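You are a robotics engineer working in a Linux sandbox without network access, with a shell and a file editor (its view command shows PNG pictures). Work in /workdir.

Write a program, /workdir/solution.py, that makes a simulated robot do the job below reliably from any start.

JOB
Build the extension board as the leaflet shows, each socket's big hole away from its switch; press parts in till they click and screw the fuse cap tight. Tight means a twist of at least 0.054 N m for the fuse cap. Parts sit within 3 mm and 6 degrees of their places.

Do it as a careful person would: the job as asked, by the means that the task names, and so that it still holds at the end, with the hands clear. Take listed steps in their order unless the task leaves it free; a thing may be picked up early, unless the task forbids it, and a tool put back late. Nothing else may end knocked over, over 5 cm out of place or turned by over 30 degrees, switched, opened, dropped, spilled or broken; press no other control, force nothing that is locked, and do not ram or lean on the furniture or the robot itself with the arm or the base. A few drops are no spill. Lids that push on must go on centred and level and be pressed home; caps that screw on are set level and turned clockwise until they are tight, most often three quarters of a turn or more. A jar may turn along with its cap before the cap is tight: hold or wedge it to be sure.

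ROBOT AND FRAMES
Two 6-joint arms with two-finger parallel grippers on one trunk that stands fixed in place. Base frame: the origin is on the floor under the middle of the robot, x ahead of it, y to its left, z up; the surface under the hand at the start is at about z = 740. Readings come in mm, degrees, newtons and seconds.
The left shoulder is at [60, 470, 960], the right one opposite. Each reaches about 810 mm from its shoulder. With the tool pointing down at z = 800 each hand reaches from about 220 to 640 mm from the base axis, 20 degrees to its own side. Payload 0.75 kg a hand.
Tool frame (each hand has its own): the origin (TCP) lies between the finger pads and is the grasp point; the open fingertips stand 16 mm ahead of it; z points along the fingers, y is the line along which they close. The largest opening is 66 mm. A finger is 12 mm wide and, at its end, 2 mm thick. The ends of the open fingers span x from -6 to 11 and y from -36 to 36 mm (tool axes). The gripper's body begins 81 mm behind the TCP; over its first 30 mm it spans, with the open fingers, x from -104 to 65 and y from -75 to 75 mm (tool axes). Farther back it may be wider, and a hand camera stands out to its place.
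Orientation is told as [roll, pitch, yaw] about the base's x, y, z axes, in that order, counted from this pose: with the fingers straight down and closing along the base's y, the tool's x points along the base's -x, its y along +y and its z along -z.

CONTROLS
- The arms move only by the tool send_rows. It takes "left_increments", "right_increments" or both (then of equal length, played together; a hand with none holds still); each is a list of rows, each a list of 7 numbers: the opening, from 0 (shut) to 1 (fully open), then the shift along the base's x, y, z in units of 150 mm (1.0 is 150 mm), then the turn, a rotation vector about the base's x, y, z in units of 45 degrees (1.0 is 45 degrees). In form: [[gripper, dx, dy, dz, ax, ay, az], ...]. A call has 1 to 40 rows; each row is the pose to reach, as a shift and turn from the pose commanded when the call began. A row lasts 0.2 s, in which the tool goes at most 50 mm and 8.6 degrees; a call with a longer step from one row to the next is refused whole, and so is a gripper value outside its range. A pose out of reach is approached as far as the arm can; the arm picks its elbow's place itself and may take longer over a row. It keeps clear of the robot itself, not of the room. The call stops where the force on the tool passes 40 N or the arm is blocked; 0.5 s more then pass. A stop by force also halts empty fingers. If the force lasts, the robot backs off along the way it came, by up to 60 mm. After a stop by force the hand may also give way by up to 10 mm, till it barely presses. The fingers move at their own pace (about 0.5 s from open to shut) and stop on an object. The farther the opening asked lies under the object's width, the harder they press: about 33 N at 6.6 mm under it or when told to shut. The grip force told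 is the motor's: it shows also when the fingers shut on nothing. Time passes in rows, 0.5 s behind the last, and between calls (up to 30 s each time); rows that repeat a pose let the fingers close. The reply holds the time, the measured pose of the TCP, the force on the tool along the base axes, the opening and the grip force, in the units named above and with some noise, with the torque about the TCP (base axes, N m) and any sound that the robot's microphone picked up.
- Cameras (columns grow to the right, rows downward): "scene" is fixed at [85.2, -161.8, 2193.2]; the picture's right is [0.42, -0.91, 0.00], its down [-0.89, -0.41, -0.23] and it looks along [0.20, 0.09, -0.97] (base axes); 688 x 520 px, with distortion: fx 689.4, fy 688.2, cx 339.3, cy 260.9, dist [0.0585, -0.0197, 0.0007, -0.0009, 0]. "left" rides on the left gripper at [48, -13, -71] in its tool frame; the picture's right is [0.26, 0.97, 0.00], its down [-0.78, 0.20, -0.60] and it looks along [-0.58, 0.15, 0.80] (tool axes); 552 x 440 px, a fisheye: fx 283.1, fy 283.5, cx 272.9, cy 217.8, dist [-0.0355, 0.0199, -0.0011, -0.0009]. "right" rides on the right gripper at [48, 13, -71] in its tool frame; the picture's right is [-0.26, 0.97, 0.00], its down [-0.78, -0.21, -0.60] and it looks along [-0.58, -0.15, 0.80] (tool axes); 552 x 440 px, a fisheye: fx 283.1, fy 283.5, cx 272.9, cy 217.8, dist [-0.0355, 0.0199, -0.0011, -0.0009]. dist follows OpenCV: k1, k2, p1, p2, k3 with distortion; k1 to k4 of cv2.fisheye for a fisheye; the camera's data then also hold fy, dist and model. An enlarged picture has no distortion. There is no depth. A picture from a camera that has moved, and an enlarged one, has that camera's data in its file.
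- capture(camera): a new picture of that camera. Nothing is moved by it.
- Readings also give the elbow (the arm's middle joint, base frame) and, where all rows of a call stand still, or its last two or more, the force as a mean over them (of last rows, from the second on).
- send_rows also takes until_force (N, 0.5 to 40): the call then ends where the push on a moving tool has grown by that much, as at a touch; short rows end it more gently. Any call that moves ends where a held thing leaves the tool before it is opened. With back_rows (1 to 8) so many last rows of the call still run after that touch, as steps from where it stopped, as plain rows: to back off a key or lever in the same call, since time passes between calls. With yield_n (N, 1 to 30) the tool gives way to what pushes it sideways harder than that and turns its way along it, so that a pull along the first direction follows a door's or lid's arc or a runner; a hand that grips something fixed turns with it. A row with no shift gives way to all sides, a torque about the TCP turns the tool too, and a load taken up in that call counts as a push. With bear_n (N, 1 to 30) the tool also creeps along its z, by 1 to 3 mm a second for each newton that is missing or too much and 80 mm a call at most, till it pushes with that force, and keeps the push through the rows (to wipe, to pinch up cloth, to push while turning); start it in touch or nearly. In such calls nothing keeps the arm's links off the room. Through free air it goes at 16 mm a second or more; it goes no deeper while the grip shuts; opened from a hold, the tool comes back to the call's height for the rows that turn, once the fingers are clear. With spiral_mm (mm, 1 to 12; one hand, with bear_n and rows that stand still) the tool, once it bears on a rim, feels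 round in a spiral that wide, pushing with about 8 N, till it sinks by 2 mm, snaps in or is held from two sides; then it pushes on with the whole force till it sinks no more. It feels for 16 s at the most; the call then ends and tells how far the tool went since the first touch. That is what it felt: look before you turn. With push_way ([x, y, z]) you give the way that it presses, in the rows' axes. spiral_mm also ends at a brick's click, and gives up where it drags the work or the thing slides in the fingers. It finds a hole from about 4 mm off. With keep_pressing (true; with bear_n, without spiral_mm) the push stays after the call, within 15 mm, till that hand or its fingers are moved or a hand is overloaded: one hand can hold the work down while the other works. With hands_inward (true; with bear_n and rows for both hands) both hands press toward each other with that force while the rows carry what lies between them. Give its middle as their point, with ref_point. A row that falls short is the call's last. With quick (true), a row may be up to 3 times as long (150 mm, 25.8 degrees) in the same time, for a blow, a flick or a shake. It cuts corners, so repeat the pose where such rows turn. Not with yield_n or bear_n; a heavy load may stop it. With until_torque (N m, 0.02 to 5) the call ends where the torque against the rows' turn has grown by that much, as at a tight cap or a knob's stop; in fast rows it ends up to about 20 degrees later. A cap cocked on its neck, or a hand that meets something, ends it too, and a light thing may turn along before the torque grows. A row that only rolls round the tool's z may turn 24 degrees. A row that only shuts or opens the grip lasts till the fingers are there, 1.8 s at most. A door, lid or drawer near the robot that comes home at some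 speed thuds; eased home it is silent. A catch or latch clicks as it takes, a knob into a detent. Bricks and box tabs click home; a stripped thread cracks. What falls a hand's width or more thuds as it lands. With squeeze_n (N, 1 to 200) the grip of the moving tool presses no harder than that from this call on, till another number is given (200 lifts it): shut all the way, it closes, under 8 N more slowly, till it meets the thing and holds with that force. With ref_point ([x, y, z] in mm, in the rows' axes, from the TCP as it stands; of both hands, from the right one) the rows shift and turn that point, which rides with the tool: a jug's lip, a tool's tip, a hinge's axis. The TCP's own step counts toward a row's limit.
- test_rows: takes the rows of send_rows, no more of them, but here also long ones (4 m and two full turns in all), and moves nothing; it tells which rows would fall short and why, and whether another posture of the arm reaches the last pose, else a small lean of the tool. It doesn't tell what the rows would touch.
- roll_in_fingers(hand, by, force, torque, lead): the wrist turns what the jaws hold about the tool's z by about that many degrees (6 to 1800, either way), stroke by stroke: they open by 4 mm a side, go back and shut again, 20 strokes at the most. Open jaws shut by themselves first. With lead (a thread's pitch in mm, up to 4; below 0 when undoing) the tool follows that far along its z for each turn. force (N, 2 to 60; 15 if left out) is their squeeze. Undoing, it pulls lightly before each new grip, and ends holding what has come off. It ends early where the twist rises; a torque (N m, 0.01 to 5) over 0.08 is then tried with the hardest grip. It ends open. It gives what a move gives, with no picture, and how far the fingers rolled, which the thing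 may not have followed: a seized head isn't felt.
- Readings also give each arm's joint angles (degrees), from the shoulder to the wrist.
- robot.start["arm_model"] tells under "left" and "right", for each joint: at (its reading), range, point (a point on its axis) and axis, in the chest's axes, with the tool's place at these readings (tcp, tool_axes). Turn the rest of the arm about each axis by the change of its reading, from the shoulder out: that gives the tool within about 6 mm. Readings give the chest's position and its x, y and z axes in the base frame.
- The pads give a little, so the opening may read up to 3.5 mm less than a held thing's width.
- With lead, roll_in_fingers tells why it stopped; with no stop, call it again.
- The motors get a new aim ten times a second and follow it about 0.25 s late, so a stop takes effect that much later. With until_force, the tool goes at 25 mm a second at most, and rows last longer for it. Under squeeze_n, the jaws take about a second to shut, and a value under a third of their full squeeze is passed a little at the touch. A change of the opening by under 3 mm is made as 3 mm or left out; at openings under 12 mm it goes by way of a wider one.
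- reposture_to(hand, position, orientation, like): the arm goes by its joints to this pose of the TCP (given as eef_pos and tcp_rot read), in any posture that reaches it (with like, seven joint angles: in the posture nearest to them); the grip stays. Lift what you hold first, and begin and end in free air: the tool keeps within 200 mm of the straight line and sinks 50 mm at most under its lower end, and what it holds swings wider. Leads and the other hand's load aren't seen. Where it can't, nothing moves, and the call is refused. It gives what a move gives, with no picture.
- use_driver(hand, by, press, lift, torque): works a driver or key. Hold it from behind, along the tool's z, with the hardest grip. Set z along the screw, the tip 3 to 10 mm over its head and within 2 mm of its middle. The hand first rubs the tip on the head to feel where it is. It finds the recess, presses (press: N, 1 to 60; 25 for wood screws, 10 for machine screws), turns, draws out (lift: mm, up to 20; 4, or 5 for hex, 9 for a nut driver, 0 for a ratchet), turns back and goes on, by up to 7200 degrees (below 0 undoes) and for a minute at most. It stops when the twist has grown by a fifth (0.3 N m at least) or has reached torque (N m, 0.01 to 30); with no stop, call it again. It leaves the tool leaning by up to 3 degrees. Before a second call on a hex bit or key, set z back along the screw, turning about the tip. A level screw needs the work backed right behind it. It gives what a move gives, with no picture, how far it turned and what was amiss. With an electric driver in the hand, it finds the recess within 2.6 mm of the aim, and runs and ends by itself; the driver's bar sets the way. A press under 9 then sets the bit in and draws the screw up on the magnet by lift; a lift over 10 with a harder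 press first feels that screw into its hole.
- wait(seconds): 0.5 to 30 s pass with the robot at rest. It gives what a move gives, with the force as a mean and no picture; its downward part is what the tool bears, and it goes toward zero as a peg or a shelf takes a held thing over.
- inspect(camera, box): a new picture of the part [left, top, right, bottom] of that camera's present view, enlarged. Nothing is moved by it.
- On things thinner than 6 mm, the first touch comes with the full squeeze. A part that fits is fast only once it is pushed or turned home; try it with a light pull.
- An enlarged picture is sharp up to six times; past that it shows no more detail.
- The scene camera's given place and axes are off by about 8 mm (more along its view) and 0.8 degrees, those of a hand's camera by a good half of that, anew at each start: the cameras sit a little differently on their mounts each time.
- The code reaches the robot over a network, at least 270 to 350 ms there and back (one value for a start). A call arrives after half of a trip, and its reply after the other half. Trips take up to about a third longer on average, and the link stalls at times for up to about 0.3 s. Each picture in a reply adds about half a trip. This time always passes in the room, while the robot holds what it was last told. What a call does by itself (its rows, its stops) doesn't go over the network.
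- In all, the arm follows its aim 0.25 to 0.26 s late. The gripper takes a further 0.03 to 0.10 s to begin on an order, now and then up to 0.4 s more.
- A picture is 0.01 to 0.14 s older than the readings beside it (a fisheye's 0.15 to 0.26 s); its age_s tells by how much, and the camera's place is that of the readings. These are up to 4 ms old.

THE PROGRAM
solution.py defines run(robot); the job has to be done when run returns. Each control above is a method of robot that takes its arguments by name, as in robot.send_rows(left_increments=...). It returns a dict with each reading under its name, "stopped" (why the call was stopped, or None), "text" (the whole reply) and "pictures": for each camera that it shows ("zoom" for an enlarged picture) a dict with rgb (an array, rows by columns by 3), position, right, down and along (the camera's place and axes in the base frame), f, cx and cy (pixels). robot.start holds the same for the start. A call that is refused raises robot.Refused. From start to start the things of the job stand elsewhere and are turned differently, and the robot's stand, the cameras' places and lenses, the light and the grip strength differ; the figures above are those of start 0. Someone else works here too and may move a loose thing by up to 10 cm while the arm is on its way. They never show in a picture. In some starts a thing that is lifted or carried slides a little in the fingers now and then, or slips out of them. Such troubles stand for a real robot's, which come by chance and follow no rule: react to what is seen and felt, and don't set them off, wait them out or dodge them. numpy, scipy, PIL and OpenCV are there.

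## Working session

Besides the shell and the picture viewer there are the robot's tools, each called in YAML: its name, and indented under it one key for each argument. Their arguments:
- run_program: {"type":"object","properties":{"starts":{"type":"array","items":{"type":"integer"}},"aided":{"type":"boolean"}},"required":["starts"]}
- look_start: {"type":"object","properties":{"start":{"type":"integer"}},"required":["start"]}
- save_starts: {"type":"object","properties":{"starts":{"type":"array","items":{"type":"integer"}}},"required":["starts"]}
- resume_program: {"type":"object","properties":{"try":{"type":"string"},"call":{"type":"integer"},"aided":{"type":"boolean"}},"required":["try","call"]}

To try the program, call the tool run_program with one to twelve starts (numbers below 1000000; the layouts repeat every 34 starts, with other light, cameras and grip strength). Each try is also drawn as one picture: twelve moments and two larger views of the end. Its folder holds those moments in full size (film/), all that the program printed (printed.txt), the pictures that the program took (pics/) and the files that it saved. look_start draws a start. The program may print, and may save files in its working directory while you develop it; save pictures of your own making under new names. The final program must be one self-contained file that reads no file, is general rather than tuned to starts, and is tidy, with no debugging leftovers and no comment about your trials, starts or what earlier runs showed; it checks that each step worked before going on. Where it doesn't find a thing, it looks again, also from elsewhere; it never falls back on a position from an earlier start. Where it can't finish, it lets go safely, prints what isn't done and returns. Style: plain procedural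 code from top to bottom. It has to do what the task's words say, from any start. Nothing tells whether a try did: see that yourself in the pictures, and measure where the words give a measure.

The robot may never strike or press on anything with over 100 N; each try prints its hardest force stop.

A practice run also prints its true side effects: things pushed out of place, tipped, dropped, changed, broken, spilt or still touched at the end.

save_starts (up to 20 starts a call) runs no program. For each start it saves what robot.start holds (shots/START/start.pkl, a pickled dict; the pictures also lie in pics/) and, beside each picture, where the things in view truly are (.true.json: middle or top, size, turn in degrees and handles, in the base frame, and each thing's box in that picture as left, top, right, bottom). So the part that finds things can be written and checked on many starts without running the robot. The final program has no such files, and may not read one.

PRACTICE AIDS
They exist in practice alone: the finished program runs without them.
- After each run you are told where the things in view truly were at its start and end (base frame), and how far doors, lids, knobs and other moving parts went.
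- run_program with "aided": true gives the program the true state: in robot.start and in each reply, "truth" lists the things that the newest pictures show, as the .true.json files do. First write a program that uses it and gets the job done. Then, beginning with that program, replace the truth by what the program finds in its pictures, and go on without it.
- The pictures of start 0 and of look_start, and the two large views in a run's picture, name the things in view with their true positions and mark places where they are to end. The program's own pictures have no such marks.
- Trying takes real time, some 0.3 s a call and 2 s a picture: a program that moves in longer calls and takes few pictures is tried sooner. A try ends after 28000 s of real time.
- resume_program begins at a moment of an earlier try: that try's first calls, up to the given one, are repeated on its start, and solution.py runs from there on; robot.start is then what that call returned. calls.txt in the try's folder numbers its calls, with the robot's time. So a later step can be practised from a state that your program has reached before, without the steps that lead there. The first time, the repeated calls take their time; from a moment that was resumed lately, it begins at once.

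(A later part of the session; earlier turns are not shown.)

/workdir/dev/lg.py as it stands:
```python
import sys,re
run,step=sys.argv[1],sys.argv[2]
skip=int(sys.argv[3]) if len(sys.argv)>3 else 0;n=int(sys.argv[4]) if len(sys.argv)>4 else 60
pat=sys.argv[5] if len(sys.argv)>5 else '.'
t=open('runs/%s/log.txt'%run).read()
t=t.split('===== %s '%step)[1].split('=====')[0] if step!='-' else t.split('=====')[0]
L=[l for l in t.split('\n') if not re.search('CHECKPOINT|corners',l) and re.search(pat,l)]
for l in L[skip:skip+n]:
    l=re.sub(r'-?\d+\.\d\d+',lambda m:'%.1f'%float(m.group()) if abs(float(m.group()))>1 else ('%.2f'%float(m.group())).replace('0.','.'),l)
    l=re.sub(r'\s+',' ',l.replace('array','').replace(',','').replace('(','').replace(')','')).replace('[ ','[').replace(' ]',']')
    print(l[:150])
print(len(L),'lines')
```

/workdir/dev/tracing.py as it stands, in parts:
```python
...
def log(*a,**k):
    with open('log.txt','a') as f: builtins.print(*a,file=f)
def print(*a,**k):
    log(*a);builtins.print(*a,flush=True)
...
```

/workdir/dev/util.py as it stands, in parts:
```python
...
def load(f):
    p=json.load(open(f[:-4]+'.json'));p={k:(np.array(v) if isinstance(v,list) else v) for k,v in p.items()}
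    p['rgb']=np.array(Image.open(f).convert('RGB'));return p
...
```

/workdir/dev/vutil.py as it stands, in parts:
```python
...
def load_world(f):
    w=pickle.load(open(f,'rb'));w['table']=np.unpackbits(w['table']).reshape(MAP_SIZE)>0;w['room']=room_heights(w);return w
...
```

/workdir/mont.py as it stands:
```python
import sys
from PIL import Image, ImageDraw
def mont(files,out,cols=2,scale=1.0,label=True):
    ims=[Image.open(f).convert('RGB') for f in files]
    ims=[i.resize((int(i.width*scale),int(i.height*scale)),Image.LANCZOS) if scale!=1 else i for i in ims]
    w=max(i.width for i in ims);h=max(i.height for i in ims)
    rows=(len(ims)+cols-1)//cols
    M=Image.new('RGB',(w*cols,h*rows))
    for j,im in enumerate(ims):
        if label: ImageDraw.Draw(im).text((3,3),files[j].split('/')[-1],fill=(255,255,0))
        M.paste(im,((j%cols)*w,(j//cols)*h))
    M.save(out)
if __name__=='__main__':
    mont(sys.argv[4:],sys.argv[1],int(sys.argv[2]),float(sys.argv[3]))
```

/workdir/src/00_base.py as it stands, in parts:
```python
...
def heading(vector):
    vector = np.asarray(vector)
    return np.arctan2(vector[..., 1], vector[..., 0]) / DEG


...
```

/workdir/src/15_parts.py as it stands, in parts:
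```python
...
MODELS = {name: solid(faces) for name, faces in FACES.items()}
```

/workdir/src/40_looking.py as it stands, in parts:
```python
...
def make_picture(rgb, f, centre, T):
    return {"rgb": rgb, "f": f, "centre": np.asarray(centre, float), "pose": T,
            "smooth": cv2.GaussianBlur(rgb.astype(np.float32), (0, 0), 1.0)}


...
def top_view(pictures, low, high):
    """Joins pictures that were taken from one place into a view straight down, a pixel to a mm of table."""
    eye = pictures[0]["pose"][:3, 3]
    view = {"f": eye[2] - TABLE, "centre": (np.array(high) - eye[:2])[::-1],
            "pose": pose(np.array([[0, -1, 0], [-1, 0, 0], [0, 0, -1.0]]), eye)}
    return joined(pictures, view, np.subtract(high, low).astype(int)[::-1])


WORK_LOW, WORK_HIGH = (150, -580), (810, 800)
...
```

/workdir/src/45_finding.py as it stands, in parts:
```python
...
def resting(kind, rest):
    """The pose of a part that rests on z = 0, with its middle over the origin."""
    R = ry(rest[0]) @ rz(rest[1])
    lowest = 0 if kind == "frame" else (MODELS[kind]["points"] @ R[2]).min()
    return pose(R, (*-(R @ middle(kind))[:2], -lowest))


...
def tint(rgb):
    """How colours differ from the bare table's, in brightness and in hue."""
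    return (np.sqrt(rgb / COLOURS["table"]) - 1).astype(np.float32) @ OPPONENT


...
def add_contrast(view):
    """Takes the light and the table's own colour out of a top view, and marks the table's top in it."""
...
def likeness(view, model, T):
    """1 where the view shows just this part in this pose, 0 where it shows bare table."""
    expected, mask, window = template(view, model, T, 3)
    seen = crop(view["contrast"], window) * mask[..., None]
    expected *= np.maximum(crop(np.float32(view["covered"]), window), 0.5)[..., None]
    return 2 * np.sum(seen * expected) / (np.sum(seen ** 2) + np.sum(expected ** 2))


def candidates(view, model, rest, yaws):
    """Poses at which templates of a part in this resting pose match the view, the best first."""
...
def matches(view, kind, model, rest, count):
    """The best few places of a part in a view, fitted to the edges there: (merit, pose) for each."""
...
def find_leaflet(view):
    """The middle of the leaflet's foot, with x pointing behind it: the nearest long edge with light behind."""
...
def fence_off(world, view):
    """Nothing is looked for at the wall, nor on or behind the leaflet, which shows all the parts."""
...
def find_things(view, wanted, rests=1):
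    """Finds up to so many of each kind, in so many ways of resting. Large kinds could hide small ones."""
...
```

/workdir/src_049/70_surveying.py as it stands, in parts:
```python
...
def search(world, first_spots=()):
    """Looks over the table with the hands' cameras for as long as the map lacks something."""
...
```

View /tmp/m.png

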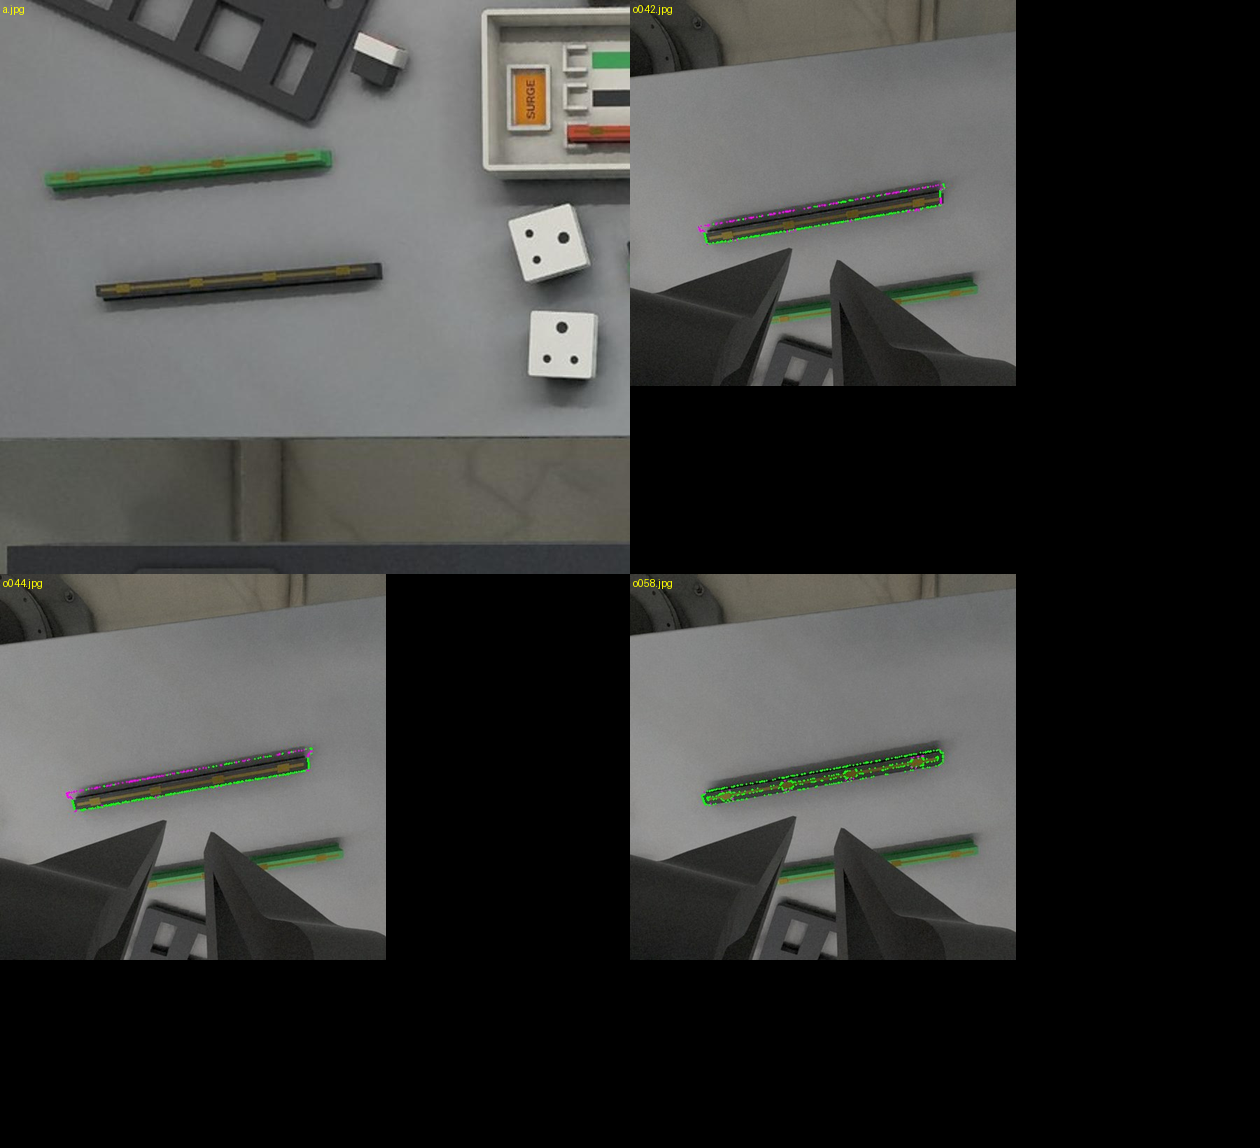

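```bash
cd /workdir && python3 dev/lg.py 062_start40 1 0 70 'plan|look|shut|grasp|put|Setb|found|in\?|above|dipped|ROBOT|board|in hand' | cut -c1-120; echo;  python3 dev/lg.py 062_start57 11 0 70 'plan|shut|Setb|in\?|above|dipped|ROBOT|board|in hand' | cut -c1-120
```

```text
[128] plan neutral rail left True 1.0 7.7 18 [379.7 485.0 740.] [490.8 141.7 746.4] tilts [5 5] 
[130] look neutral rail 0.6 [3.7 -8.0 .17 -.32 .41 -.17] #36
Setback: the neutral rail isn't where it was.
[142] look neutral rail .66 [3.9 -7.9 .42 -.11 .04 -.22] #37
[142] plan neutral rail left True 1.0 7.7 18 [383.7 477.1 740.4] [490.8 141.7 746.4] tilts [5 5] 
[144] look neutral rail .56 [-5.6 -27.2 .12 -.38 -.17 .06] #38
[144] plan neutral rail left True 1.1 7.7 18 [378.1 449.8 740.5] [490.8 141.7 746.4] tilts [5 5] 
[147] look neutral rail .61 [-1.5 -7.3 -1.6 0. -0.1 .01] #39
[150] at grasp [-.48 -.73 .58 .07 .16 -.45] [0.4 0.9 1.9] 
[151] shut 6.8 7.7 [-.52 -.64 .28 -.07 -.01 -.34] [1.5 1.3 9.9] 
[153] in hand neutral rail [.63 .61 .56] [0. -0. 0. 0. 0. 0.] #40
[156] in hand neutral rail [.54 .59 .51] [-1.5 .08 -.09 .45 .31 .09] #41
[156] board .81 [-.11 -.16 -.38 -.02 -.03 .21] #42
[159] above [-1 1] [-4.0 -2.1 -3.6 -23.1 -2.0 -.23] 
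[160] dipped [-6.4 -2.0 4.4 -22.9 -2.4 .19] [-3.3 1. 1.3] 
[165] in hand neutral rail [.24 .67 .66] [.59 .67 1.9 -.63 -1.0 .28] #43
[165] board 0.7 [.49 .06 -0.2 -.03 -.01 -.05] #44
[165] in? 12.5 [-6.5 -2.3 8.4 -23.5 1.2 -.85] 
[169] in hand neutral rail [.66 .62 .58] [.59 .67 1.9 -.63 -1.0 .28] #45
[169] board 0.8 [-.53 .33 0.3 .04 -.04 .01] #46
[172] above [1 1] [-5.2 -2.8 -2.6 -23.1 2.5 -.18] 
[175] dipped [-4.6 -4.0 3.4 -23.3 2.5 -.46] [0.9 -0.1 5.4] 
[186] in hand neutral rail [.55 .69 .61] [-.05 .19 -.51 .31 1.1 .15] #47
[186] board .82 [-.16 -0.1 -0.2 .13 0.3 .18] #48
[186] in? 6.6 [-.34 -.08 3.3 .43 -1.9 .29] 
[190] in hand neutral rail [.71 .55 .46] [-.05 .19 -.51 .31 1.1 .15] #49
[190] board 0.8 [.08 .25 .04 -.14 -.29 -.22] #50
[195] above [-1 1] [-4.0 -2.3 -2.4 -22.9 -2.4 -.01] 
[198] dipped [-4.8 -1.9 4.8 -22.6 -2.5 .08] [-2.2 1.5 1.3] 
[203] in hand neutral rail [.49 .67 .65] [1.2 0.8 1.2 -.73 -.17 .26] #51
[203] board .69 [.71 -.54 -0.1 .01 -.04 .02] #52
[203] in? 13.8 [-7.4 -2.7 8.5 -24.2 1.8 -.74] 
[207] in hand neutral rail [.59 .63 .46] [.33 -.02 -.09 .75 .84 .31] #53
[207] board 0.8 [-.72 .04 -.06 -.11 .03 .02] #54
[211] above [1 1] [-4.3 -2.5 -3.4 -22.9 2.2 .21] 
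[214] dipped [-4.3 -4.1 3.6 -23.1 2.3 -.36] [-0.7 -0.6 4.9] 
[225] in hand neutral rail [0.2 .75 .62] [-.02 .84 -.04 -.92 .76 .34] #55
[225] board .85 [-.24 .16 .11 .22 .19 .16] #56
[225] in? 3.7 [.61 -3.8 2.6 -2.3 .44 .84] 
[229] in hand neutral rail [.58 .57 .46] [-.02 .84 -.04 -.92 .76 .34] #57
[229] board .78 [.11 0.1 0.2 -.11 -.02 -.12] #58
[234] above [-1 1] [-4.2 -3.5 -4.6 -23.2 -2.0 -.03] 
[236] dipped [-4.4 -3.2 4.1 -23.1 -2.1 -.08] [0. 0.2 2.6] 
[247] in hand neutral rail [.66 .48 .55] [-.02 .84 -.04 -.92 .76 .34] #59
[247] board .83 [-2.3 -.92 .08 .22 .04 -.68] #60
[247] in? 3.9 [-5.1 -.87 2.4 -.41 .88 -.43] 
Setback: the neutral rail doesn't go in.
[252] in hand neutral rail [.77 .62 .58] [-.02 .84 -.04 -.92 .76 .34] #61
[254] put down [1.1 .95 .03 -.04 -.33 -0.1] [0.4 0.7 5.7] 
[267] look neutral rail .92 [8.8 15.8 .01 -.32 -.43 0.1] #62
[267] plan neutral rail left True 1.0 7.7 18 [400.8 418.7 740.0] [488.1 141.0 746.2] tilts [1 0] 
[269] look neutral rail .96 [.33 .96 -.08 .51 .32 .01] #63
[271] at grasp [-.35 .49 .56 -.02 -.23 -.12] [-0.4 0. 1.4] 
[272] shut 6.8 7.7 [-.62 .57 .15 .15 -.11 .08] [-1.2 0.3 5.7] 
[274] in hand neutral rail [.54 .71 .68] [.31 .03 -1.4 -.33 -.06 .23] #64
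[279] in hand neutral rail [0.7 .72 .67] [.61 .14 -.89 -.32 0.2 0.3] #65
[279] board .67 [-.53 .13 .12 -.02 -.07 -0.1] #66
[282] above [1 -1] [-4.9 -2.2 -2.7 22.8 2.2 0.] 
[284] dipped [-5.2 -2.1 4.0 22.9 2.3 -.16] [0.1 -0.3 1.9] 
[295] in hand neutral rail [.82 .71 .72] [.61 .14 -.89 -.32 0.2 0.3] #67
[295] board .86 [-4.3 -4.5 -.12 0. 0.2 -0.1] #68
[295] in? 1.8 [-.43 .33 1.1 .14 -.36 -.26] 
[303] board .74 [0.5 .26 .35 -.14 -.23 -.27] #69
63 lines

[493] plan switch right True 6.9 30 40 [409.8 -189.1 748.8] [390.7 121.0 764.6] tilts [43 40] 
[500] shut 28.8 30 [-.08 .25 -.13 .05 .11 .24] [-2.7 -3.9 4.] 
[502] in hand switch [.44 .87 0.8] [-0.4 -0.6 -.37 .48 -.66 .47] #126
[504] in hand switch [.92 0.9 .84] [-0.4 -0.6 -.37 .48 -.66 .47] #127
[504] board .87 [-.52 .45 .22 -.02 .19 -.12] #128
[506] in hand switch [.99 .85 .81] [-0.4 -0.6 -.37 .48 -.66 .47] #129
[506] board .89 [-.48 .41 .11 .13 .17 .12] #130
[509] above [1 1] [-2.9 -2.8 -1.7 -17.9 24.1 -.09] 
[511] dipped [-1.5 -3.0 3.0 -18.1 23.9 .09] [-0.9 -2.2 3.2] 
[516] in hand switch [.83 .96 .88] [-1.2 -.31 -1. .22 -2.5 .24] #131
[516] board .88 [1.3 4.1 -.13 -.13 -.12 -.74] #132
[516] in? 19.4 [2.1 -1.5 19.2 -0.8 .57 .99] 
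[519] in hand switch [.77 .93 .84] [-.91 -.37 -.97 -.05 -2.4 .18] #133
[519] board .85 [-.15 .07 0.4 -.03 .08 -.02] #134
[521] in hand switch [.95 .91 .85] [-.91 -.37 -.97 -.05 -2.4 .18] #135
[521] board .88 [-.31 .21 -.29 .09 .04 -.05] #136
[524] above [1 1] [-3.1 -2.7 -1.0 -17.9 24.4 -.25] 
[525] dipped [-3.7 -2.2 4.2 -17.9 24.5 -.12] [1.4 3.3 1.4] 
[528] in hand switch [.52 .89 .83] [-1.3 -.48 -1.1 .18 -2.4 .32] #137
[528] board .87 [.16 .03 -.31 .08 -.19 .14] #138
[528] in? 31.3 [4.7 9.0 24.1 -17.1 24.2 .22] 
[531] in hand switch [.54 .91 .86] [-.96 -.42 -.83 -.02 -2.3 .24] #139
[531] board .87 [-.08 -.34 -.05 -.07 -.01 -0.1] #140
[533] in hand switch [.74 .89 .84] [-1.2 -.34 -1.1 .28 -2.4 .27] #141
[533] board .88 [.15 .32 .42 .14 0.2 .07] #142
[538] above [1 1] [-3.4 -2.9 -.84 -17.7 24.2 .12] 
[541] dipped [-3.9 -2.6 3.4 -17.9 24.4 .05] [-0.9 -1.8 1.8] 
[545] in hand switch [.89 .91 .84] [-1.6 -.38 -1.4 .31 -3.7 .16] #143
[545] board .94 [.07 1. .05 -.09 -.01 -.24] #144
[545] in? 23.5 [-0.3 -.21 19.5 -8.7 13.8 .93] 
[548] in hand switch [.39 0.9 .84] [-1.1 -.57 -1.1 .08 -3.3 .28] #145
[548] board .88 [-.04 -.14 -.24 -.03 -.04 -.07] #146
[550] in hand switch [.58 .89 .82] [-1.3 -.26 -1.4 .11 -3.4 .09] #147
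[550] board .86 [-.28 .45 -.24 .08 .01 .11] #148
[554] above [1 1] [-2.6 -3.1 -3.5 -18.0 24. .02] 
[556] dipped [-2.0 -3.4 5. -18.1 23.9 .07] [-5.6 -10.5 2.3] 
[560] in hand switch [.87 .92 .86] [-1.8 -.26 -1.7 .11 -4.5 .23] #149
[560] board .88 [.34 2.5 .08 -0.1 .02 -.57] #150
[560] in? 20.5 [.64 -2.0 16.5 -9.2 12.5 .22] 
[563] in hand switch [.84 0.9 .82] [-2.0 -.39 -1.5 .19 -4.9 -.07] #151
[563] board .88 [.07 .12 .28 .04 .07 .03] #152
[565] in hand switch [.87 .88 .81] [-2.0 -.26 -2.0 .35 -4.9 .08] #153
[565] board .89 [-.02 .16 -.25 .06 -0. .08] #154
[567] above [1 1] [-3.0 -2.3 -1.4 -18.0 23.8 -.29] 
[570] dipped [-2.7 -1.9 5.4 -18.1 23.9 -.32] [-2.7 -7.7 1.5] 
[575] in hand switch [.98 .95 .91] [-2.0 -.26 -2.0 .35 -4.9 .08] #155
[575] board 0.9 [.51 2.6 .28 -.15 -.02 -.48] #156
[575] in? 11.6 [1.2 -0.5 11.4 -.33 -.37 .08] 
[578] ROBOT send_rows heard: snap
49 lines
```

```bash
cd /workdir && awk '/===== 11/,/===== 12/' runs/062_start57/log.txt | grep -E "corners|stage|dipped" | cut -c1-150 | head -24; python3 mont.py /tmp/m.png 3 0.5 runs/062_start57/o130.jpg runs/062_start57/o132.jpg runs/062_start57/o138.jpg;  awk '/===== 1[0-3] /,/===== 14/' runs/062_start63/log.txt | grep -B12 -A3 "can't tilt" | cut -c1-190
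```

```text
[504] corners [  4.01 124.11  76.83  53.53] [ 8. -6. 13. -9.] [15. 15.  2. 12.] [ 46. -19. -18.  30.] 
[511] dipped [ -1.52  -3.03   3.03 -18.12  23.89   0.09] [-0.9 -2.2  3.2] 
[512] stage [ -0.59  -3.07   4.43 -17.88  24.48  -0.37] [ -5.3 -15.2   2.2] 
[513] stage [ 2.21 -1.61  4.39 -9.21 11.9  -0.17] [ 7.2  8.1 -1. ] 
[514] stage [ 5.39 -1.33  0.92 -0.39 -0.75  0.  ] [4.8 2.4 0.8] 
[519] corners [  8.26 179.48 133.87  54.  ] [ 7. -7. 12. -9.] [15. 15.  1. 11.] [ 46. -37. -38.  28.] 
[525] dipped [ -3.74  -2.18   4.18 -17.88  24.48  -0.12] [1.4 3.3 1.4] 
[526] stage [  4.     6.32   0.7  -17.77  23.95   0.04] [-1.  -2.7  1.5] 
[531] corners [  9.55 180.41 132.76  53.99] [ 7. -7. 12. -9.] [15. 15.  1. 10.] [ 56. -37. -37.  29.] 
[541] dipped [ -3.87  -2.56   3.35 -17.94  24.37   0.05] [-0.9 -1.8  1.8] 
[542] stage [ -0.41  -0.51   2.77 -17.62  24.64  -0.2 ] [ -6.3 -14.9   4.3] 
[543] stage [ 1.38 -0.34  2.87 -8.8  12.38  0.22] [6.6 6.1 1.4] 
[548] corners [  9.75 190.57 140.04  54.11] [ 8. -8. 12. -9.] [15. 15.  1. 11.] [ 45. -39. -40.  28.] 
[556] dipped [ -1.96  -3.4    5.   -18.13  23.87   0.07] [ -5.6 -10.5   2.3] 
[557] stage [ -0.81  -3.2    3.7  -17.84  24.18  -0.51] [ -5.7 -15.    2.3] 
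[558] stage [ 2.76 -2.44  3.15 -9.25 11.72 -0.12] [ 6.   5.9 -1.4] 
[563] corners [ 12.26 205.24 149.31  54.4 ] [  9. -10.  11.  -9.] [15. 15.  0. 12.] [ 44. -43. -43.  27.] 
[570] dipped [ -2.71  -1.86   5.36 -18.11  23.93  -0.32] [-2.7 -7.7  1.5] 
[571] stage [ -0.74  -2.16   5.28 -17.82  24.3   -0.54] [-1.4 -7.9  3.5] 
[572] stage [ 1.36 -1.3   5.07 -9.09 12.29 -0.3 ] [ 5.7  6.2 -0.8] 
[573] stage [ 3.71 -0.36  3.94 -0.21 -0.13 -0.36] [ 2.  -0.6  0.5] 
[576] press 27 [ 0.09  0.14 -0.56 -0.18 -0.13 -0.1 ] [-1.2  1.7 27.1] 
CHECKPOINT done10 578
[578] ===== 11 switch 
[578] plan switch right True 6.7 30 40 [ 388.06 -378.88  748.84] [460.64  96.11 763.97] tilts [43, 40] 
[581] look switch 0.85 [-1.17 -1.63  0.47  0.68  0.48  1.13] #146
[584] at grasp [-0.97 -0.26 -0.04  0.23 -0.33 -0.23] [-2.3 -2.7  3.1] 
[585] shut 28.7 30 [-0.67  0.04 -0.44  0.38 -0.43 -0.3 ] [-2.5 -1.7  2.3] 
[587] in hand switch [0.58 0.9  0.84] [ 0.04  0.13  0.03  0.46 -0.35 -0.23] #147
[589] in hand switch [0.97 0.89 0.87] [ 0.04  0.13  0.03  0.46 -0.35 -0.23] #148
[589] board 0.86 [ 0.34  0.46  0.31 -0.12  0.01 -0.03] #149
CHECKPOINT above11 589
[589] corners [85.02 53.15 51.81 81.6 ] [ 5. -9. -9.  8.] [ 2. 13. 15. 15.] [-18.  30.  57. -19.] 
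Setback: the arm can't tilt the switch into its place.
[592] in hand switch [0.84 0.83 0.8 ] [ 0.04  0.13  0.03  0.46 -0.35 -0.23] #150
[594] put down [ 0.43  1.09  1.53  0.37 -0.3   0.21] [-2.4 -5.6  7.4] 
[607] look switch 1.0 [0.48 0.89 0.72 0.01 0.02 0.07] #151
```

View /tmp/m.png

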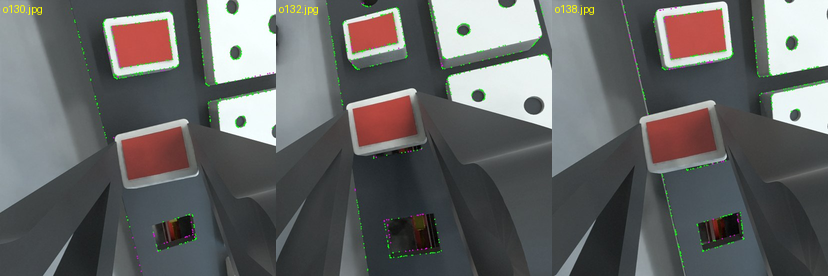

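```bash
cd /workdir && python3 - <<'EOF'
import re,glob,collections
rows=[]
for f in sorted(glob.glob('runs/05[1-4]_*/log.txt')+glob.glob('runs/06[12]_*/log.txt')):
    t=open(f).read()
    for blk in t.split('===== ')[1:]:
        kind=blk.split('\n')[0].split(None,1)[1].strip()
        parts=re.split(r'\] plan ',blk)[1:]
        for p in parts:
            m=re.match(r'(.+?) (left|right) (True|False) (\S+) (\S+) .*tilts \[(\d+), (\d+)\]',p)
            if m.group(3)=='True' and ' shut ' in p:
                tr=re.search(r'TRIES .* (\d)',p)
                sb=re.search(r'Setback: (.*)',p)
                rows.append((kind,float(m.group(4)),int(m.group(6)),int(m.group(7)),int(tr.group(1)) if tr else 0,sb.group(1) if sb else '',f[5:-8]))
for kinds in (('switch','charger'),('socket',),('holder','lamp'),('surge guard',),('fuse',),('cap',),('live rail','neutral rail','earth rail')):
    print(kinds)
    for lo,hi in ((-9,2),(2,4),(4,5.5),(5.5,7),(7,99)):
        r=[x for x in rows if x[0] in kinds and lo<=x[1]<hi]
        if r: print('  cost',lo,hi,len(r),dict(collections.Counter(x[4] for x in r)),'tilts',dict(collections.Counter(x[3]//10*10 for x in r)))
for x in rows:
    if x[5] and x[0] not in('frame','cover'): print(x)
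EOF
```

```text
('switch', 'charger')
  cost -9 2 20 {2: 1, 1: 18, 0: 1} tilts {0: 12, 20: 1, 10: 7}
  cost 2 4 42 {0: 1, 1: 38, 3: 1, 2: 2} tilts {30: 39, 40: 3}
  cost 4 5.5 14 {2: 2, 1: 12} tilts {40: 6, 30: 8}
  cost 5.5 7 7 {1: 4, 2: 1, 5: 1, 0: 1} tilts {40: 6, 30: 1}
  cost 7 99 1 {1: 1} tilts {30: 1}
('socket',)
  cost -9 2 70 {1: 58, 0: 10, 3: 1, 2: 1} tilts {0: 43, 10: 23, 20: 4}
  cost 2 4 4 {1: 4} tilts {20: 1, 0: 2, 10: 1}
  cost 4 5.5 1 {1: 1} tilts {30: 1}
('holder', 'lamp')
  cost -9 2 32 {1: 24, 3: 2, 0: 2, 2: 4} tilts {0: 30, 10: 2}
('surge guard',)
  cost -9 2 19 {1: 19} tilts {0: 17, 10: 2}
('fuse',)
  cost -9 2 4 {1: 4} tilts {10: 3, 0: 1}
  cost 2 4 2 {1: 2} tilts {20: 1, 10: 1}
  cost 4 5.5 1 {1: 1} tilts {20: 1}
  cost 5.5 7 3 {1: 3} tilts {30: 3}
  cost 7 99 3 {1: 2, 2: 1} tilts {40: 1, 30: 2}
('cap',)
  cost -9 2 16 {1: 10, 0: 2, 3: 1, 2: 3} tilts {0: 16}
('live rail', 'neutral rail', 'earth rail')
  cost -9 2 50 {2: 2, 1: 41, 3: 4, 0: 2, 4: 1} tilts {10: 24, 0: 26}
  cost 2 4 13 {0: 1, 3: 1, 1: 9, 4: 1, 2: 1} tilts {10: 10, 0: 3}
  cost 4 5.5 3 {1: 2, 2: 1} tilts {0: 2, 10: 1}
  cost 7 99 1 {1: 1} tilts {0: 1}
('charger', 3.2, 48, 35, 0, "the charger doesn't go in.", '051_start16')
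('socket', 0.0, 0, 0, 0, "the socket doesn't go in.", '051_start16')
('socket', 0.0, 0, 0, 0, "the board isn't where it was.", '051_start16')
('socket', 0.0, 0, 0, 0, 'the left arm was stopped: stopped in row 6 (left hand): the force on the tool passed its limit at 40 N (the readings are from after the stop); the commanded pose is now the measured one.', '051_start16')
('socket', 0.0, 0, 0, 0, "the socket doesn't go in.", '051_start16')
('socket', 0.0, 0, 0, 0, "the socket doesn't go in.", '051_start16')
('socket', 0.0, 0, 0, 0, "the socket doesn't go in.", '051_start16')
('socket', 0.0, 0, 0, 0, "the socket doesn't go in.", '051_start16')
('live rail', 3.3, 10, 10, 0, "the live rail doesn't go in.", '051_start20')
('lamp', 0.0, 0, 0, 0, "the lamp doesn't go in.", '051_start3')
('lamp', 0.0, 1, 0, 0, "the lamp doesn't go in.", '051_start3')
('fuse', 1.3, 15, 15, 1, "the fuse doesn't go in.", '051_start3')
('cap', 0.0, 0, 0, 0, 'the left arm was stopped: stopped in row 4 (left hand): the force on the tool passed its limit at 40 N (the readings are from after the stop); the commanded pose is now the measured one.', '051_start3')
('live rail', 1.9, 10, 10, 0, "the live rail doesn't go in.", '051_start7')
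('socket', 0.0, 5, 5, 0, "the fingers haven't shut on the socket.", '051_start7')
('cap', 0.0, 0, 0, 1, 'the cap lies outside its place.', '054_start13')
('earth rail', 1.0, 0, 0, 1, 'the earth rail lies outside its place.', '054_start16')
('socket', 0.0, 0, 0, 0, 'the socket has slid in the fingers.', '054_start2')
('switch', 0.5, 5, 5, 0, 'the switch has slid in the fingers.', '054_start2')
('fuse', 0.1, 5, 5, 1, "the fuse doesn't go home.", '054_start26')
('neutral rail', 1.1, 5, 5, 0, "the neutral rail doesn't go in.", '062_start40')
('cap', 1.6, 0, 0, 0, 'the cap has slid in the fingers.', '062_start50')
('switch', 6.7, 43, 40, 0, "the arm can't tilt the switch into its place.", '062_start63')
('socket', 0.7, 10, 10, 0, 'the socket has slipped out of the fingers.', '062_start67')
```

```bash
cd /workdir && for s in 41 67 61 63 50; do echo "--- $s"; grep -B7 -A7 -E "don't get down|slipped|has slid" runs/062_start$s/log.txt | grep -v -E "corners|CHECK" | python3 -c "
import sys,re
for l in sys.stdin:
    l=re.sub(r'-?\d+\.\d\d+',lambda m:'%.1f'%float(m.group()),l);print(re.sub(r'\s+',' ',l.replace('array','').replace(',',''))[:125])"; done; grep -h "passed its limit" -B1 runs/062*/log.txt | cut -c1-140
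```

```text
--- 41
[428] ROBOT send_rows heard: snap 
[428] press 27 [-0.6 1.2 -2.3 3.4 -3.4 -0.7] [ 11.6 -20.6 27.5] 
[431] ===== 9 socket 
[431] plan socket right True 2.4 45 55 [255.7 98.4 739.9 ] [470.3 -84.2 764.0] tilts [5 5] 
[434] look socket 1.0 [ 1.1 0.5 0.8 0.1 0.4 -0.4] #116 
[437] at grasp [ 0.1 1.7 4.6 0.5 -0.1 0.2] [-1.4 -1.3 1.9] 
Setback: the fingers don't get down round the socket. 
[449] look socket 1.0 [ 0.8 -0.4 1.2 0.2 -0.0 -0.5] #117 
[449] plan socket right True 2.2 45 55 [256.5 98.0 741.1] [470.3 -84.2 764.0] tilts [5 5] 
[452] look socket 0.9 [ 0.7 0.1 -0.4 -0.3 0.2 -0.0] #118 
[455] at grasp [ 0.2 0.3 -0.0 0.0 -0.1 -0.1] [1.6 5.6 0. ] 
[456] shut 43.9 45 [ 0.6 1.5 5.8 0.2 -0.1 -0.4] [ -4.4 -14.7 1.1] 
[458] in hand socket [0.2 0.7 0.9] [ 0.5 0.3 -5.4 -0.2 0.1 -0.1] #119 
[461] in hand socket [1.0 0.9 0.9 ] [ 0.5 0.3 -5.4 -0.2 0.1 -0.1] #120 
--- 67
[389] ===== 7 socket 
[389] plan socket left True 0.7 45 55 [339.9 72.0 739.9 ] [491.1 29. 765.1 ] tilts [10 10] 
[391] look socket 1.0 [ 1.9 -1.2 0.7 0.1 -0.1 0.1] #98 
[394] at grasp [ 0.3 -0.4 1.0 -0.0 -0.1 -0.1] [ 0.9 -0.7 1.1] 
[395] shut 43.7 45 [ 0.1 -0.5 0.7 -0.1 -0.1 -0.0] [ 2.9 -3.2 7.4] 
[397] in hand socket [1.0 1.0 0.9] [-0. -0. 0. 0. -0. 0.] #99 
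[398] ROBOT send_rows stopped in row 24 (left hand): the held thing left the tool; the commanded pose is now the measured one
Setback: the socket has slipped out of the fingers. 
[408] found {'socket': 1} [('socket' ([383. 38.]) (0.7))] #100 
[410] look socket 0.3 [ 1.8 8.7 -0.2 -89.1 -1.3 -13.7] #101 
[410] found {'socket': 1} [('socket' ([382. 100.]) (0.7))] #102 
[412] look socket 0.3 [ 1.4 6.3 -0.1 88.9 2.5 13.5] #103 
[412] found {'socket': 1} [('socket' ([183. 528.]) (0.6))] #104 
[414] look socket 0.2 [-10.5 -13.8 0.3 88.4 2.7 13.2] #105 
[414] found {'socket': 1} [('socket' ([384. -60.]) (0.7))] #106 
--- 61
[670] ===== 16 cover 
[670] plan cover right False 4.0 56.8 66 [ 568.2 -325.2 740. ] [308. -19.0 740. ] tilts [0 0] 
[676] look cover 0.9 [-2.1 -0.3 0.6 -0.1 0.1 0.1] #176 
[680] at grasp [-0.3 0.9 1.2 -0.0 -0.2 0.1] [ 1.6 -0.1 2.5] 
[681] shut 55.9 56.8 [-0.5 1.0 1.0 -0.0 -0.2 0.1] [-1.5 -2. 4.6] 
[682] ROBOT send_rows stopped in row 7 (right hand): the held thing left the tool; the commanded pose is now the measured one
Setback: the cover has slipped out of the fingers. 
[693] found {'cover': 1} [('cover' ([ 568. -325.]) (1.0))] #177 
[696] look cover 0.9 [-2.0 -0.2 0.8 -0.1 0.0 -0.2] #178 
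[696] plan cover right False 4.0 56.8 66 [ 565.5 -325.1 740.8] [307.0 -23.5 740. ] tilts [0 0] 
[701] look cover 0.9 [-0.2 -0.1 -0.4 0.1 0.1 0.1] #179 
[703] at grasp [-1.0 -0.1 -0.6 0.1 0.0 0.2] [-0.1 -0.4 2.7] 
[704] shut 55.9 56.8 [-0.5 -0.2 -1.2 -0.1 0.1 0.1] [-0.9 -0.1 5.5] 
[706] in hand cover [0.9 1.0 0.9] [-0.1 -0.3 -0.3 0.1 -0.0 0.3] #180 
--- 63
[879] lowered [ 0.8 -0.6 11.2 -0.0 -0.2 0.1] 
[883] in hand cover [1.0 0.9 0.8] [-0.1 0.0 -0.5 -0.5 -0.1 -0.1] #216 
[883] board 0.9 [ 0.3 -0.3 -0.1 -0.1 0.1 0.0] #217 
[883] in? 10.9 [ 0.5 -0.5 10.8 0.1 -0.0 0.0] 
[884] aside [40 80 70] 2.7 
[889] in hand cover [0.2 0.8 0.8] [-0.5 -0.2 5.0 0.1 0.3 0.7] #218 
[889] board 1.0 [-0.3 0.2 0.5 0.2 0.0 0.0] #219 
Setback: the cover has slid in the fingers. 
[895] in hand cover [0.9 0.9 0.8 ] [-0.5 -0.2 5.0 0.1 0.3 0.7] #220 
[897] put down [-2.0 -1.0 0.2 -0.2 -0.1 0.0] [-0.8 1.8 9.2] 
[911] look cover 0.9 [-1.3 -0.7 0.3 0.2 0.1 0.1] #221 
[911] plan cover left True 0.0 56.8 66 [351.4 11.0 740.4 ] [491.4 95.4 790.9] tilts [0 0] 
[917] look cover 0.9 [-0.7 -0.1 -0.2 -0.1 -0.2 0.1] #222 
[920] at grasp [-0.5 -0.2 0.4 -0.2 0.1 -0.1] [-1.4 2.3 1.2] 
[921] shut 56.0 56.8 [-0.2 -0.5 0.2 -0.1 -0.0 -0.1] [ 1. -1.7 4.2] 
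--- 50
[948] stage [1.3 0.3 3.3 0.0 0.1 0.1] [ 7.9 -3.2 -2.1] 
[949] stage [ 1.1 0.3 3.8 0.0 0.2 -0.2] [-4.3 1.9 2.2] 
[952] in hand cap [0.3 0.5 0.6] [-4.8 0.7 4.0 0.7 11.8 -0.2] #254 
[952] board 0.8 [-1.2 0.5 0.0 -0.0 0.0 0.2 ] #255 
[952] in? 2.7 [ 4. 0.4 2.3 -0.1 2.7 -0.1] 
[955] in hand cap [0.8 0.6 0.8] [-1.2 0.3 1.4 0.1 15.4 -0.1] #256 
[955] board 0.9 [-3.9 0.8 -0.1 -0.0 0.0 0.8] #257 
Setback: the cap has slid in the fingers. 
[957] in hand cap [0.5 0.6 0.6] [-3.1 0.2 1.3 1.1 11.4 -0.3] #258 
[959] put down [-0.2 -1.2 1.7 -0.2 0.1 -0.1] [-2.3 3.8 7.1] 
[972] look cap 1.0 [ 1.2 -0.8 -0.7 -0.2 -0.7 -0.2] #259 
[972] plan cap left True 1.4 22.3 32 [355.1 -57.1 738.7 ] [455.6 271.6 797.2] tilts [1 0] 
[974] look cap 0.8 [0.2 0.4 0.3 0.3 0.1 2.5] #260 
[979] at grasp [-0.2 -1.1 1.3 -0.1 -0.2 0.1] [ 0.4 -2.1 1.7] 
[980] shut 19.9 22.3 [-0.6 -0.6 -0.8 -0.0 -0.1 -0.3] [-5.1 7.7 3. ] 
[648] press 20 [-0.56 -0.54  0.05  4.08 -3.   -2.89] [ 1.8 -8.7 33.5] 
[649] ROBOT send_rows heard: snap | stopped in row 4 (left hand): the force on the tool passed its limit at 45 N (the readings are from afte
--
[185] press 27 [-2.4   1.35 -0.7   1.18 -0.45 -0.34] [ 4.9 -9.2 31. ] 
[186] ROBOT send_rows stopped in row 5 (left hand): the force on the tool passed its limit at 40 N (the readings are from after the stop); t
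```

```bash
cd /workdir && python3 dev/lg.py 062_start67 7 12 30 'found|look|round|plan|Setb'; grep -m1 "'shell'" runs/062_start64/log.txt | sed 's/np.float32//g' | cut -c1-520; python3 mont.py /tmp/m.png 1 0.8 runs/062_start64/o024.jpg runs/062_start67/o100.jpg
```

```text
[422] look socket .82 [.65 .29 -.34 -.08 -1.5 -0.] #109
[422] plan socket left True 1.3 45 55 [506.7 29. 783.1] [491.1 29. 765.1] tilts [26 10] 
[424] look socket .85 [-.41 .75 -.29 .24 .16 .04] #110
15 lines
[10] [('shell', (0.7)), ('cover', (0.88)), ('frame', (0.85)), ('block', (0.84)), ('socket', (0.89)), ('socket', (0.88)), ('live rail', (0.86)), ('neutral rail', (0.85)), ('earth rail', (0.84)), ('socket', (0.81)), ('surge guard', (0.94)), ('switch', (0.9)), ('switch', (0.88)), ('switch', (0.87)), ('charger', (0.86)), ('switch', (0.86)), ('cap', (0.84)), ('holder', (0.82)), ('lamp', (0.82))] 
```

View /tmp/m.png

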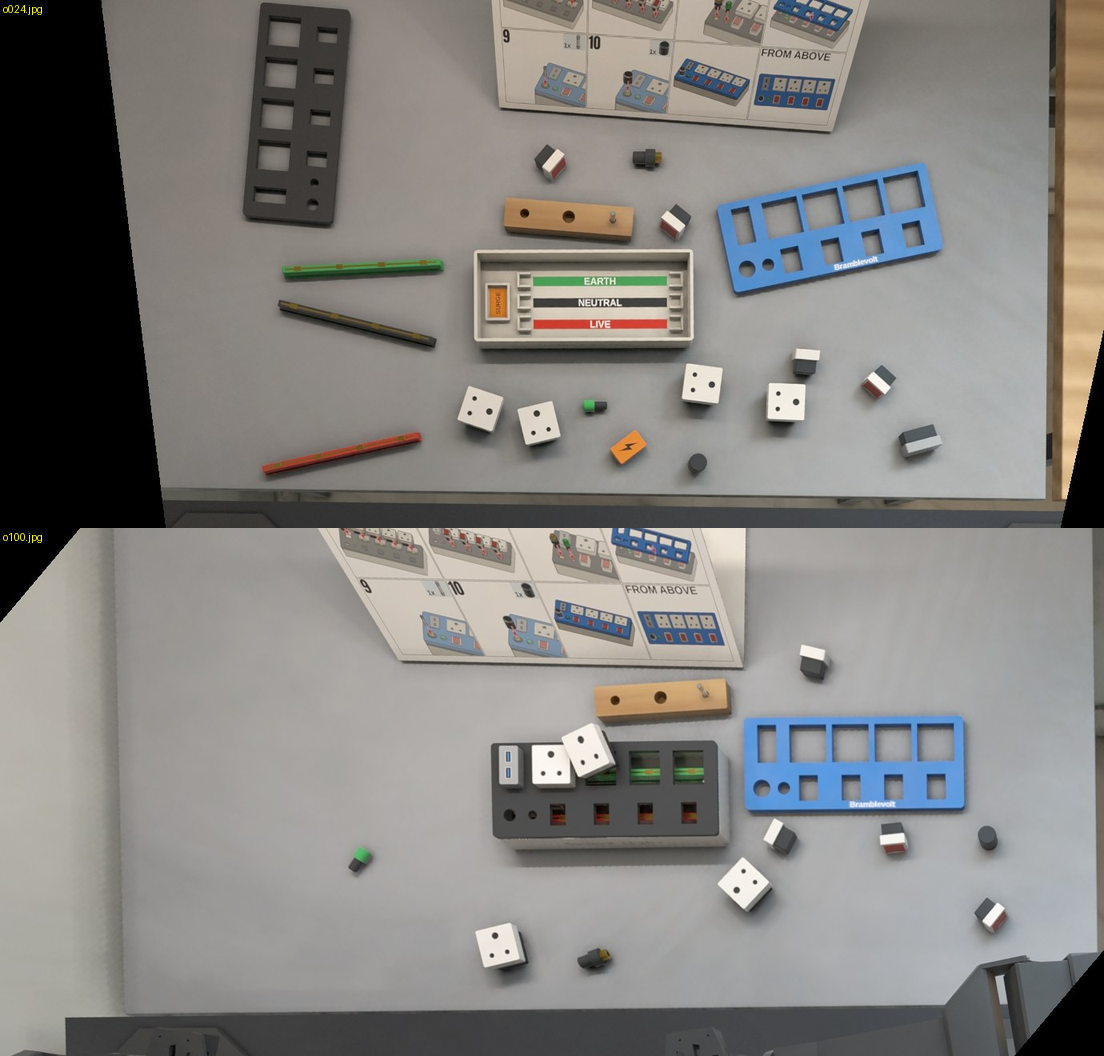

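```bash
cd /workdir && cat > /tmp/t.py <<'EOF'
exec(open('/workdir/dev/vutil.py').read())
tiles=[make_picture(t['rgb'],t['f'],t['centre'],t['pose']) for t in pickle.load(open('runs/062_start64/tiles.pkl','rb'))]
view=add_contrast(top_view(tiles,WORK_LOW,WORK_HIGH))
w={'arms':load_world('runs/062_start64/ck_cal.pkl')['arms']}
w['things']=find_things(view,{"shell": 1, "cover": 1, "frame": 1, "block": 1})
w['board'],w['leaflet']=w['things'][0],find_leaflet(view);w['wall']=700
fence_off(w,view)
c=candidates(view,MODELS['socket'],resting('socket',(0,0)),np.arange(0,360,15))
print([(T[:2,3].round(),round(heading(T[:3,0]))) for T in c[:12]])
for m,T in sorted(matches(view,'socket',MODELS['socket'],(0,0),15),key=lambda m:-m[0])[:18]: print(round(m,2),T[:3,3],round(heading(T[:3,0])),round(likeness(view,MODELS['socket'],T),2))
im=np.uint8(np.clip(128+200*view['contrast'][...,0],0,255))*np.uint8(view['on table'])
Image.fromarray(im[300:660,300:1100]).save('/tmp/m.png')
EOF
python3 /tmp/t.py
```

```text
[(array([276., 128.]), -75), (array([ 302., -174.]), 180), (array([324., -76.]), 165), (array([302., 194.]), 120), (array([326., -58.]), 0), (array([ 320., -100.]), -15), (array([ 302., -154.]), 0), (array([296., 136.]), 120), (array([316., 196.]), 180), (array([ 294., -196.]), -30), (array([288., 182.]), -15), (array([ 340., -304.]), -135)]
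0.89 [324.75 -74.78 738.89] 172 0.84
0.88 [276.78 124.67 739.92] -77 0.85
0.81 [ 303.06 -176.86  739.91] 178 0.84
0.75 [323.25 -75.11 739.54] -98 0.71
0.74 [278.19 124.27 739.43] -166 0.68
0.71 [323.78 -74.59 740.17] 83 0.69
0.71 [277.39 124.47 739.57] 13 0.66
0.69 [ 301.63 -178.25  739.21] 88 0.66
0.68 [ 301.67 -177.36  739.62] -92 0.67
0.65 [324.71 -74.98 738.88] -8 0.62
0.63 [276.57 124.56 740.53] 103 0.62
0.61 [ 302.78 -176.86  739.92] -2 0.61
0.46 [301.15 190.05 739.5 ] 115 0.65
0.45 [290.87 128.11 739.48] -76 0.48
0.44 [315.39 192.29 739.82] 179 0.54
0.43 [290.63 182.04 739.58] -19 0.41
0.42 [325.96 -60.32 739.74] 174 0.46
0.41 [326.24 -60.27 739.57] 84 0.43
```

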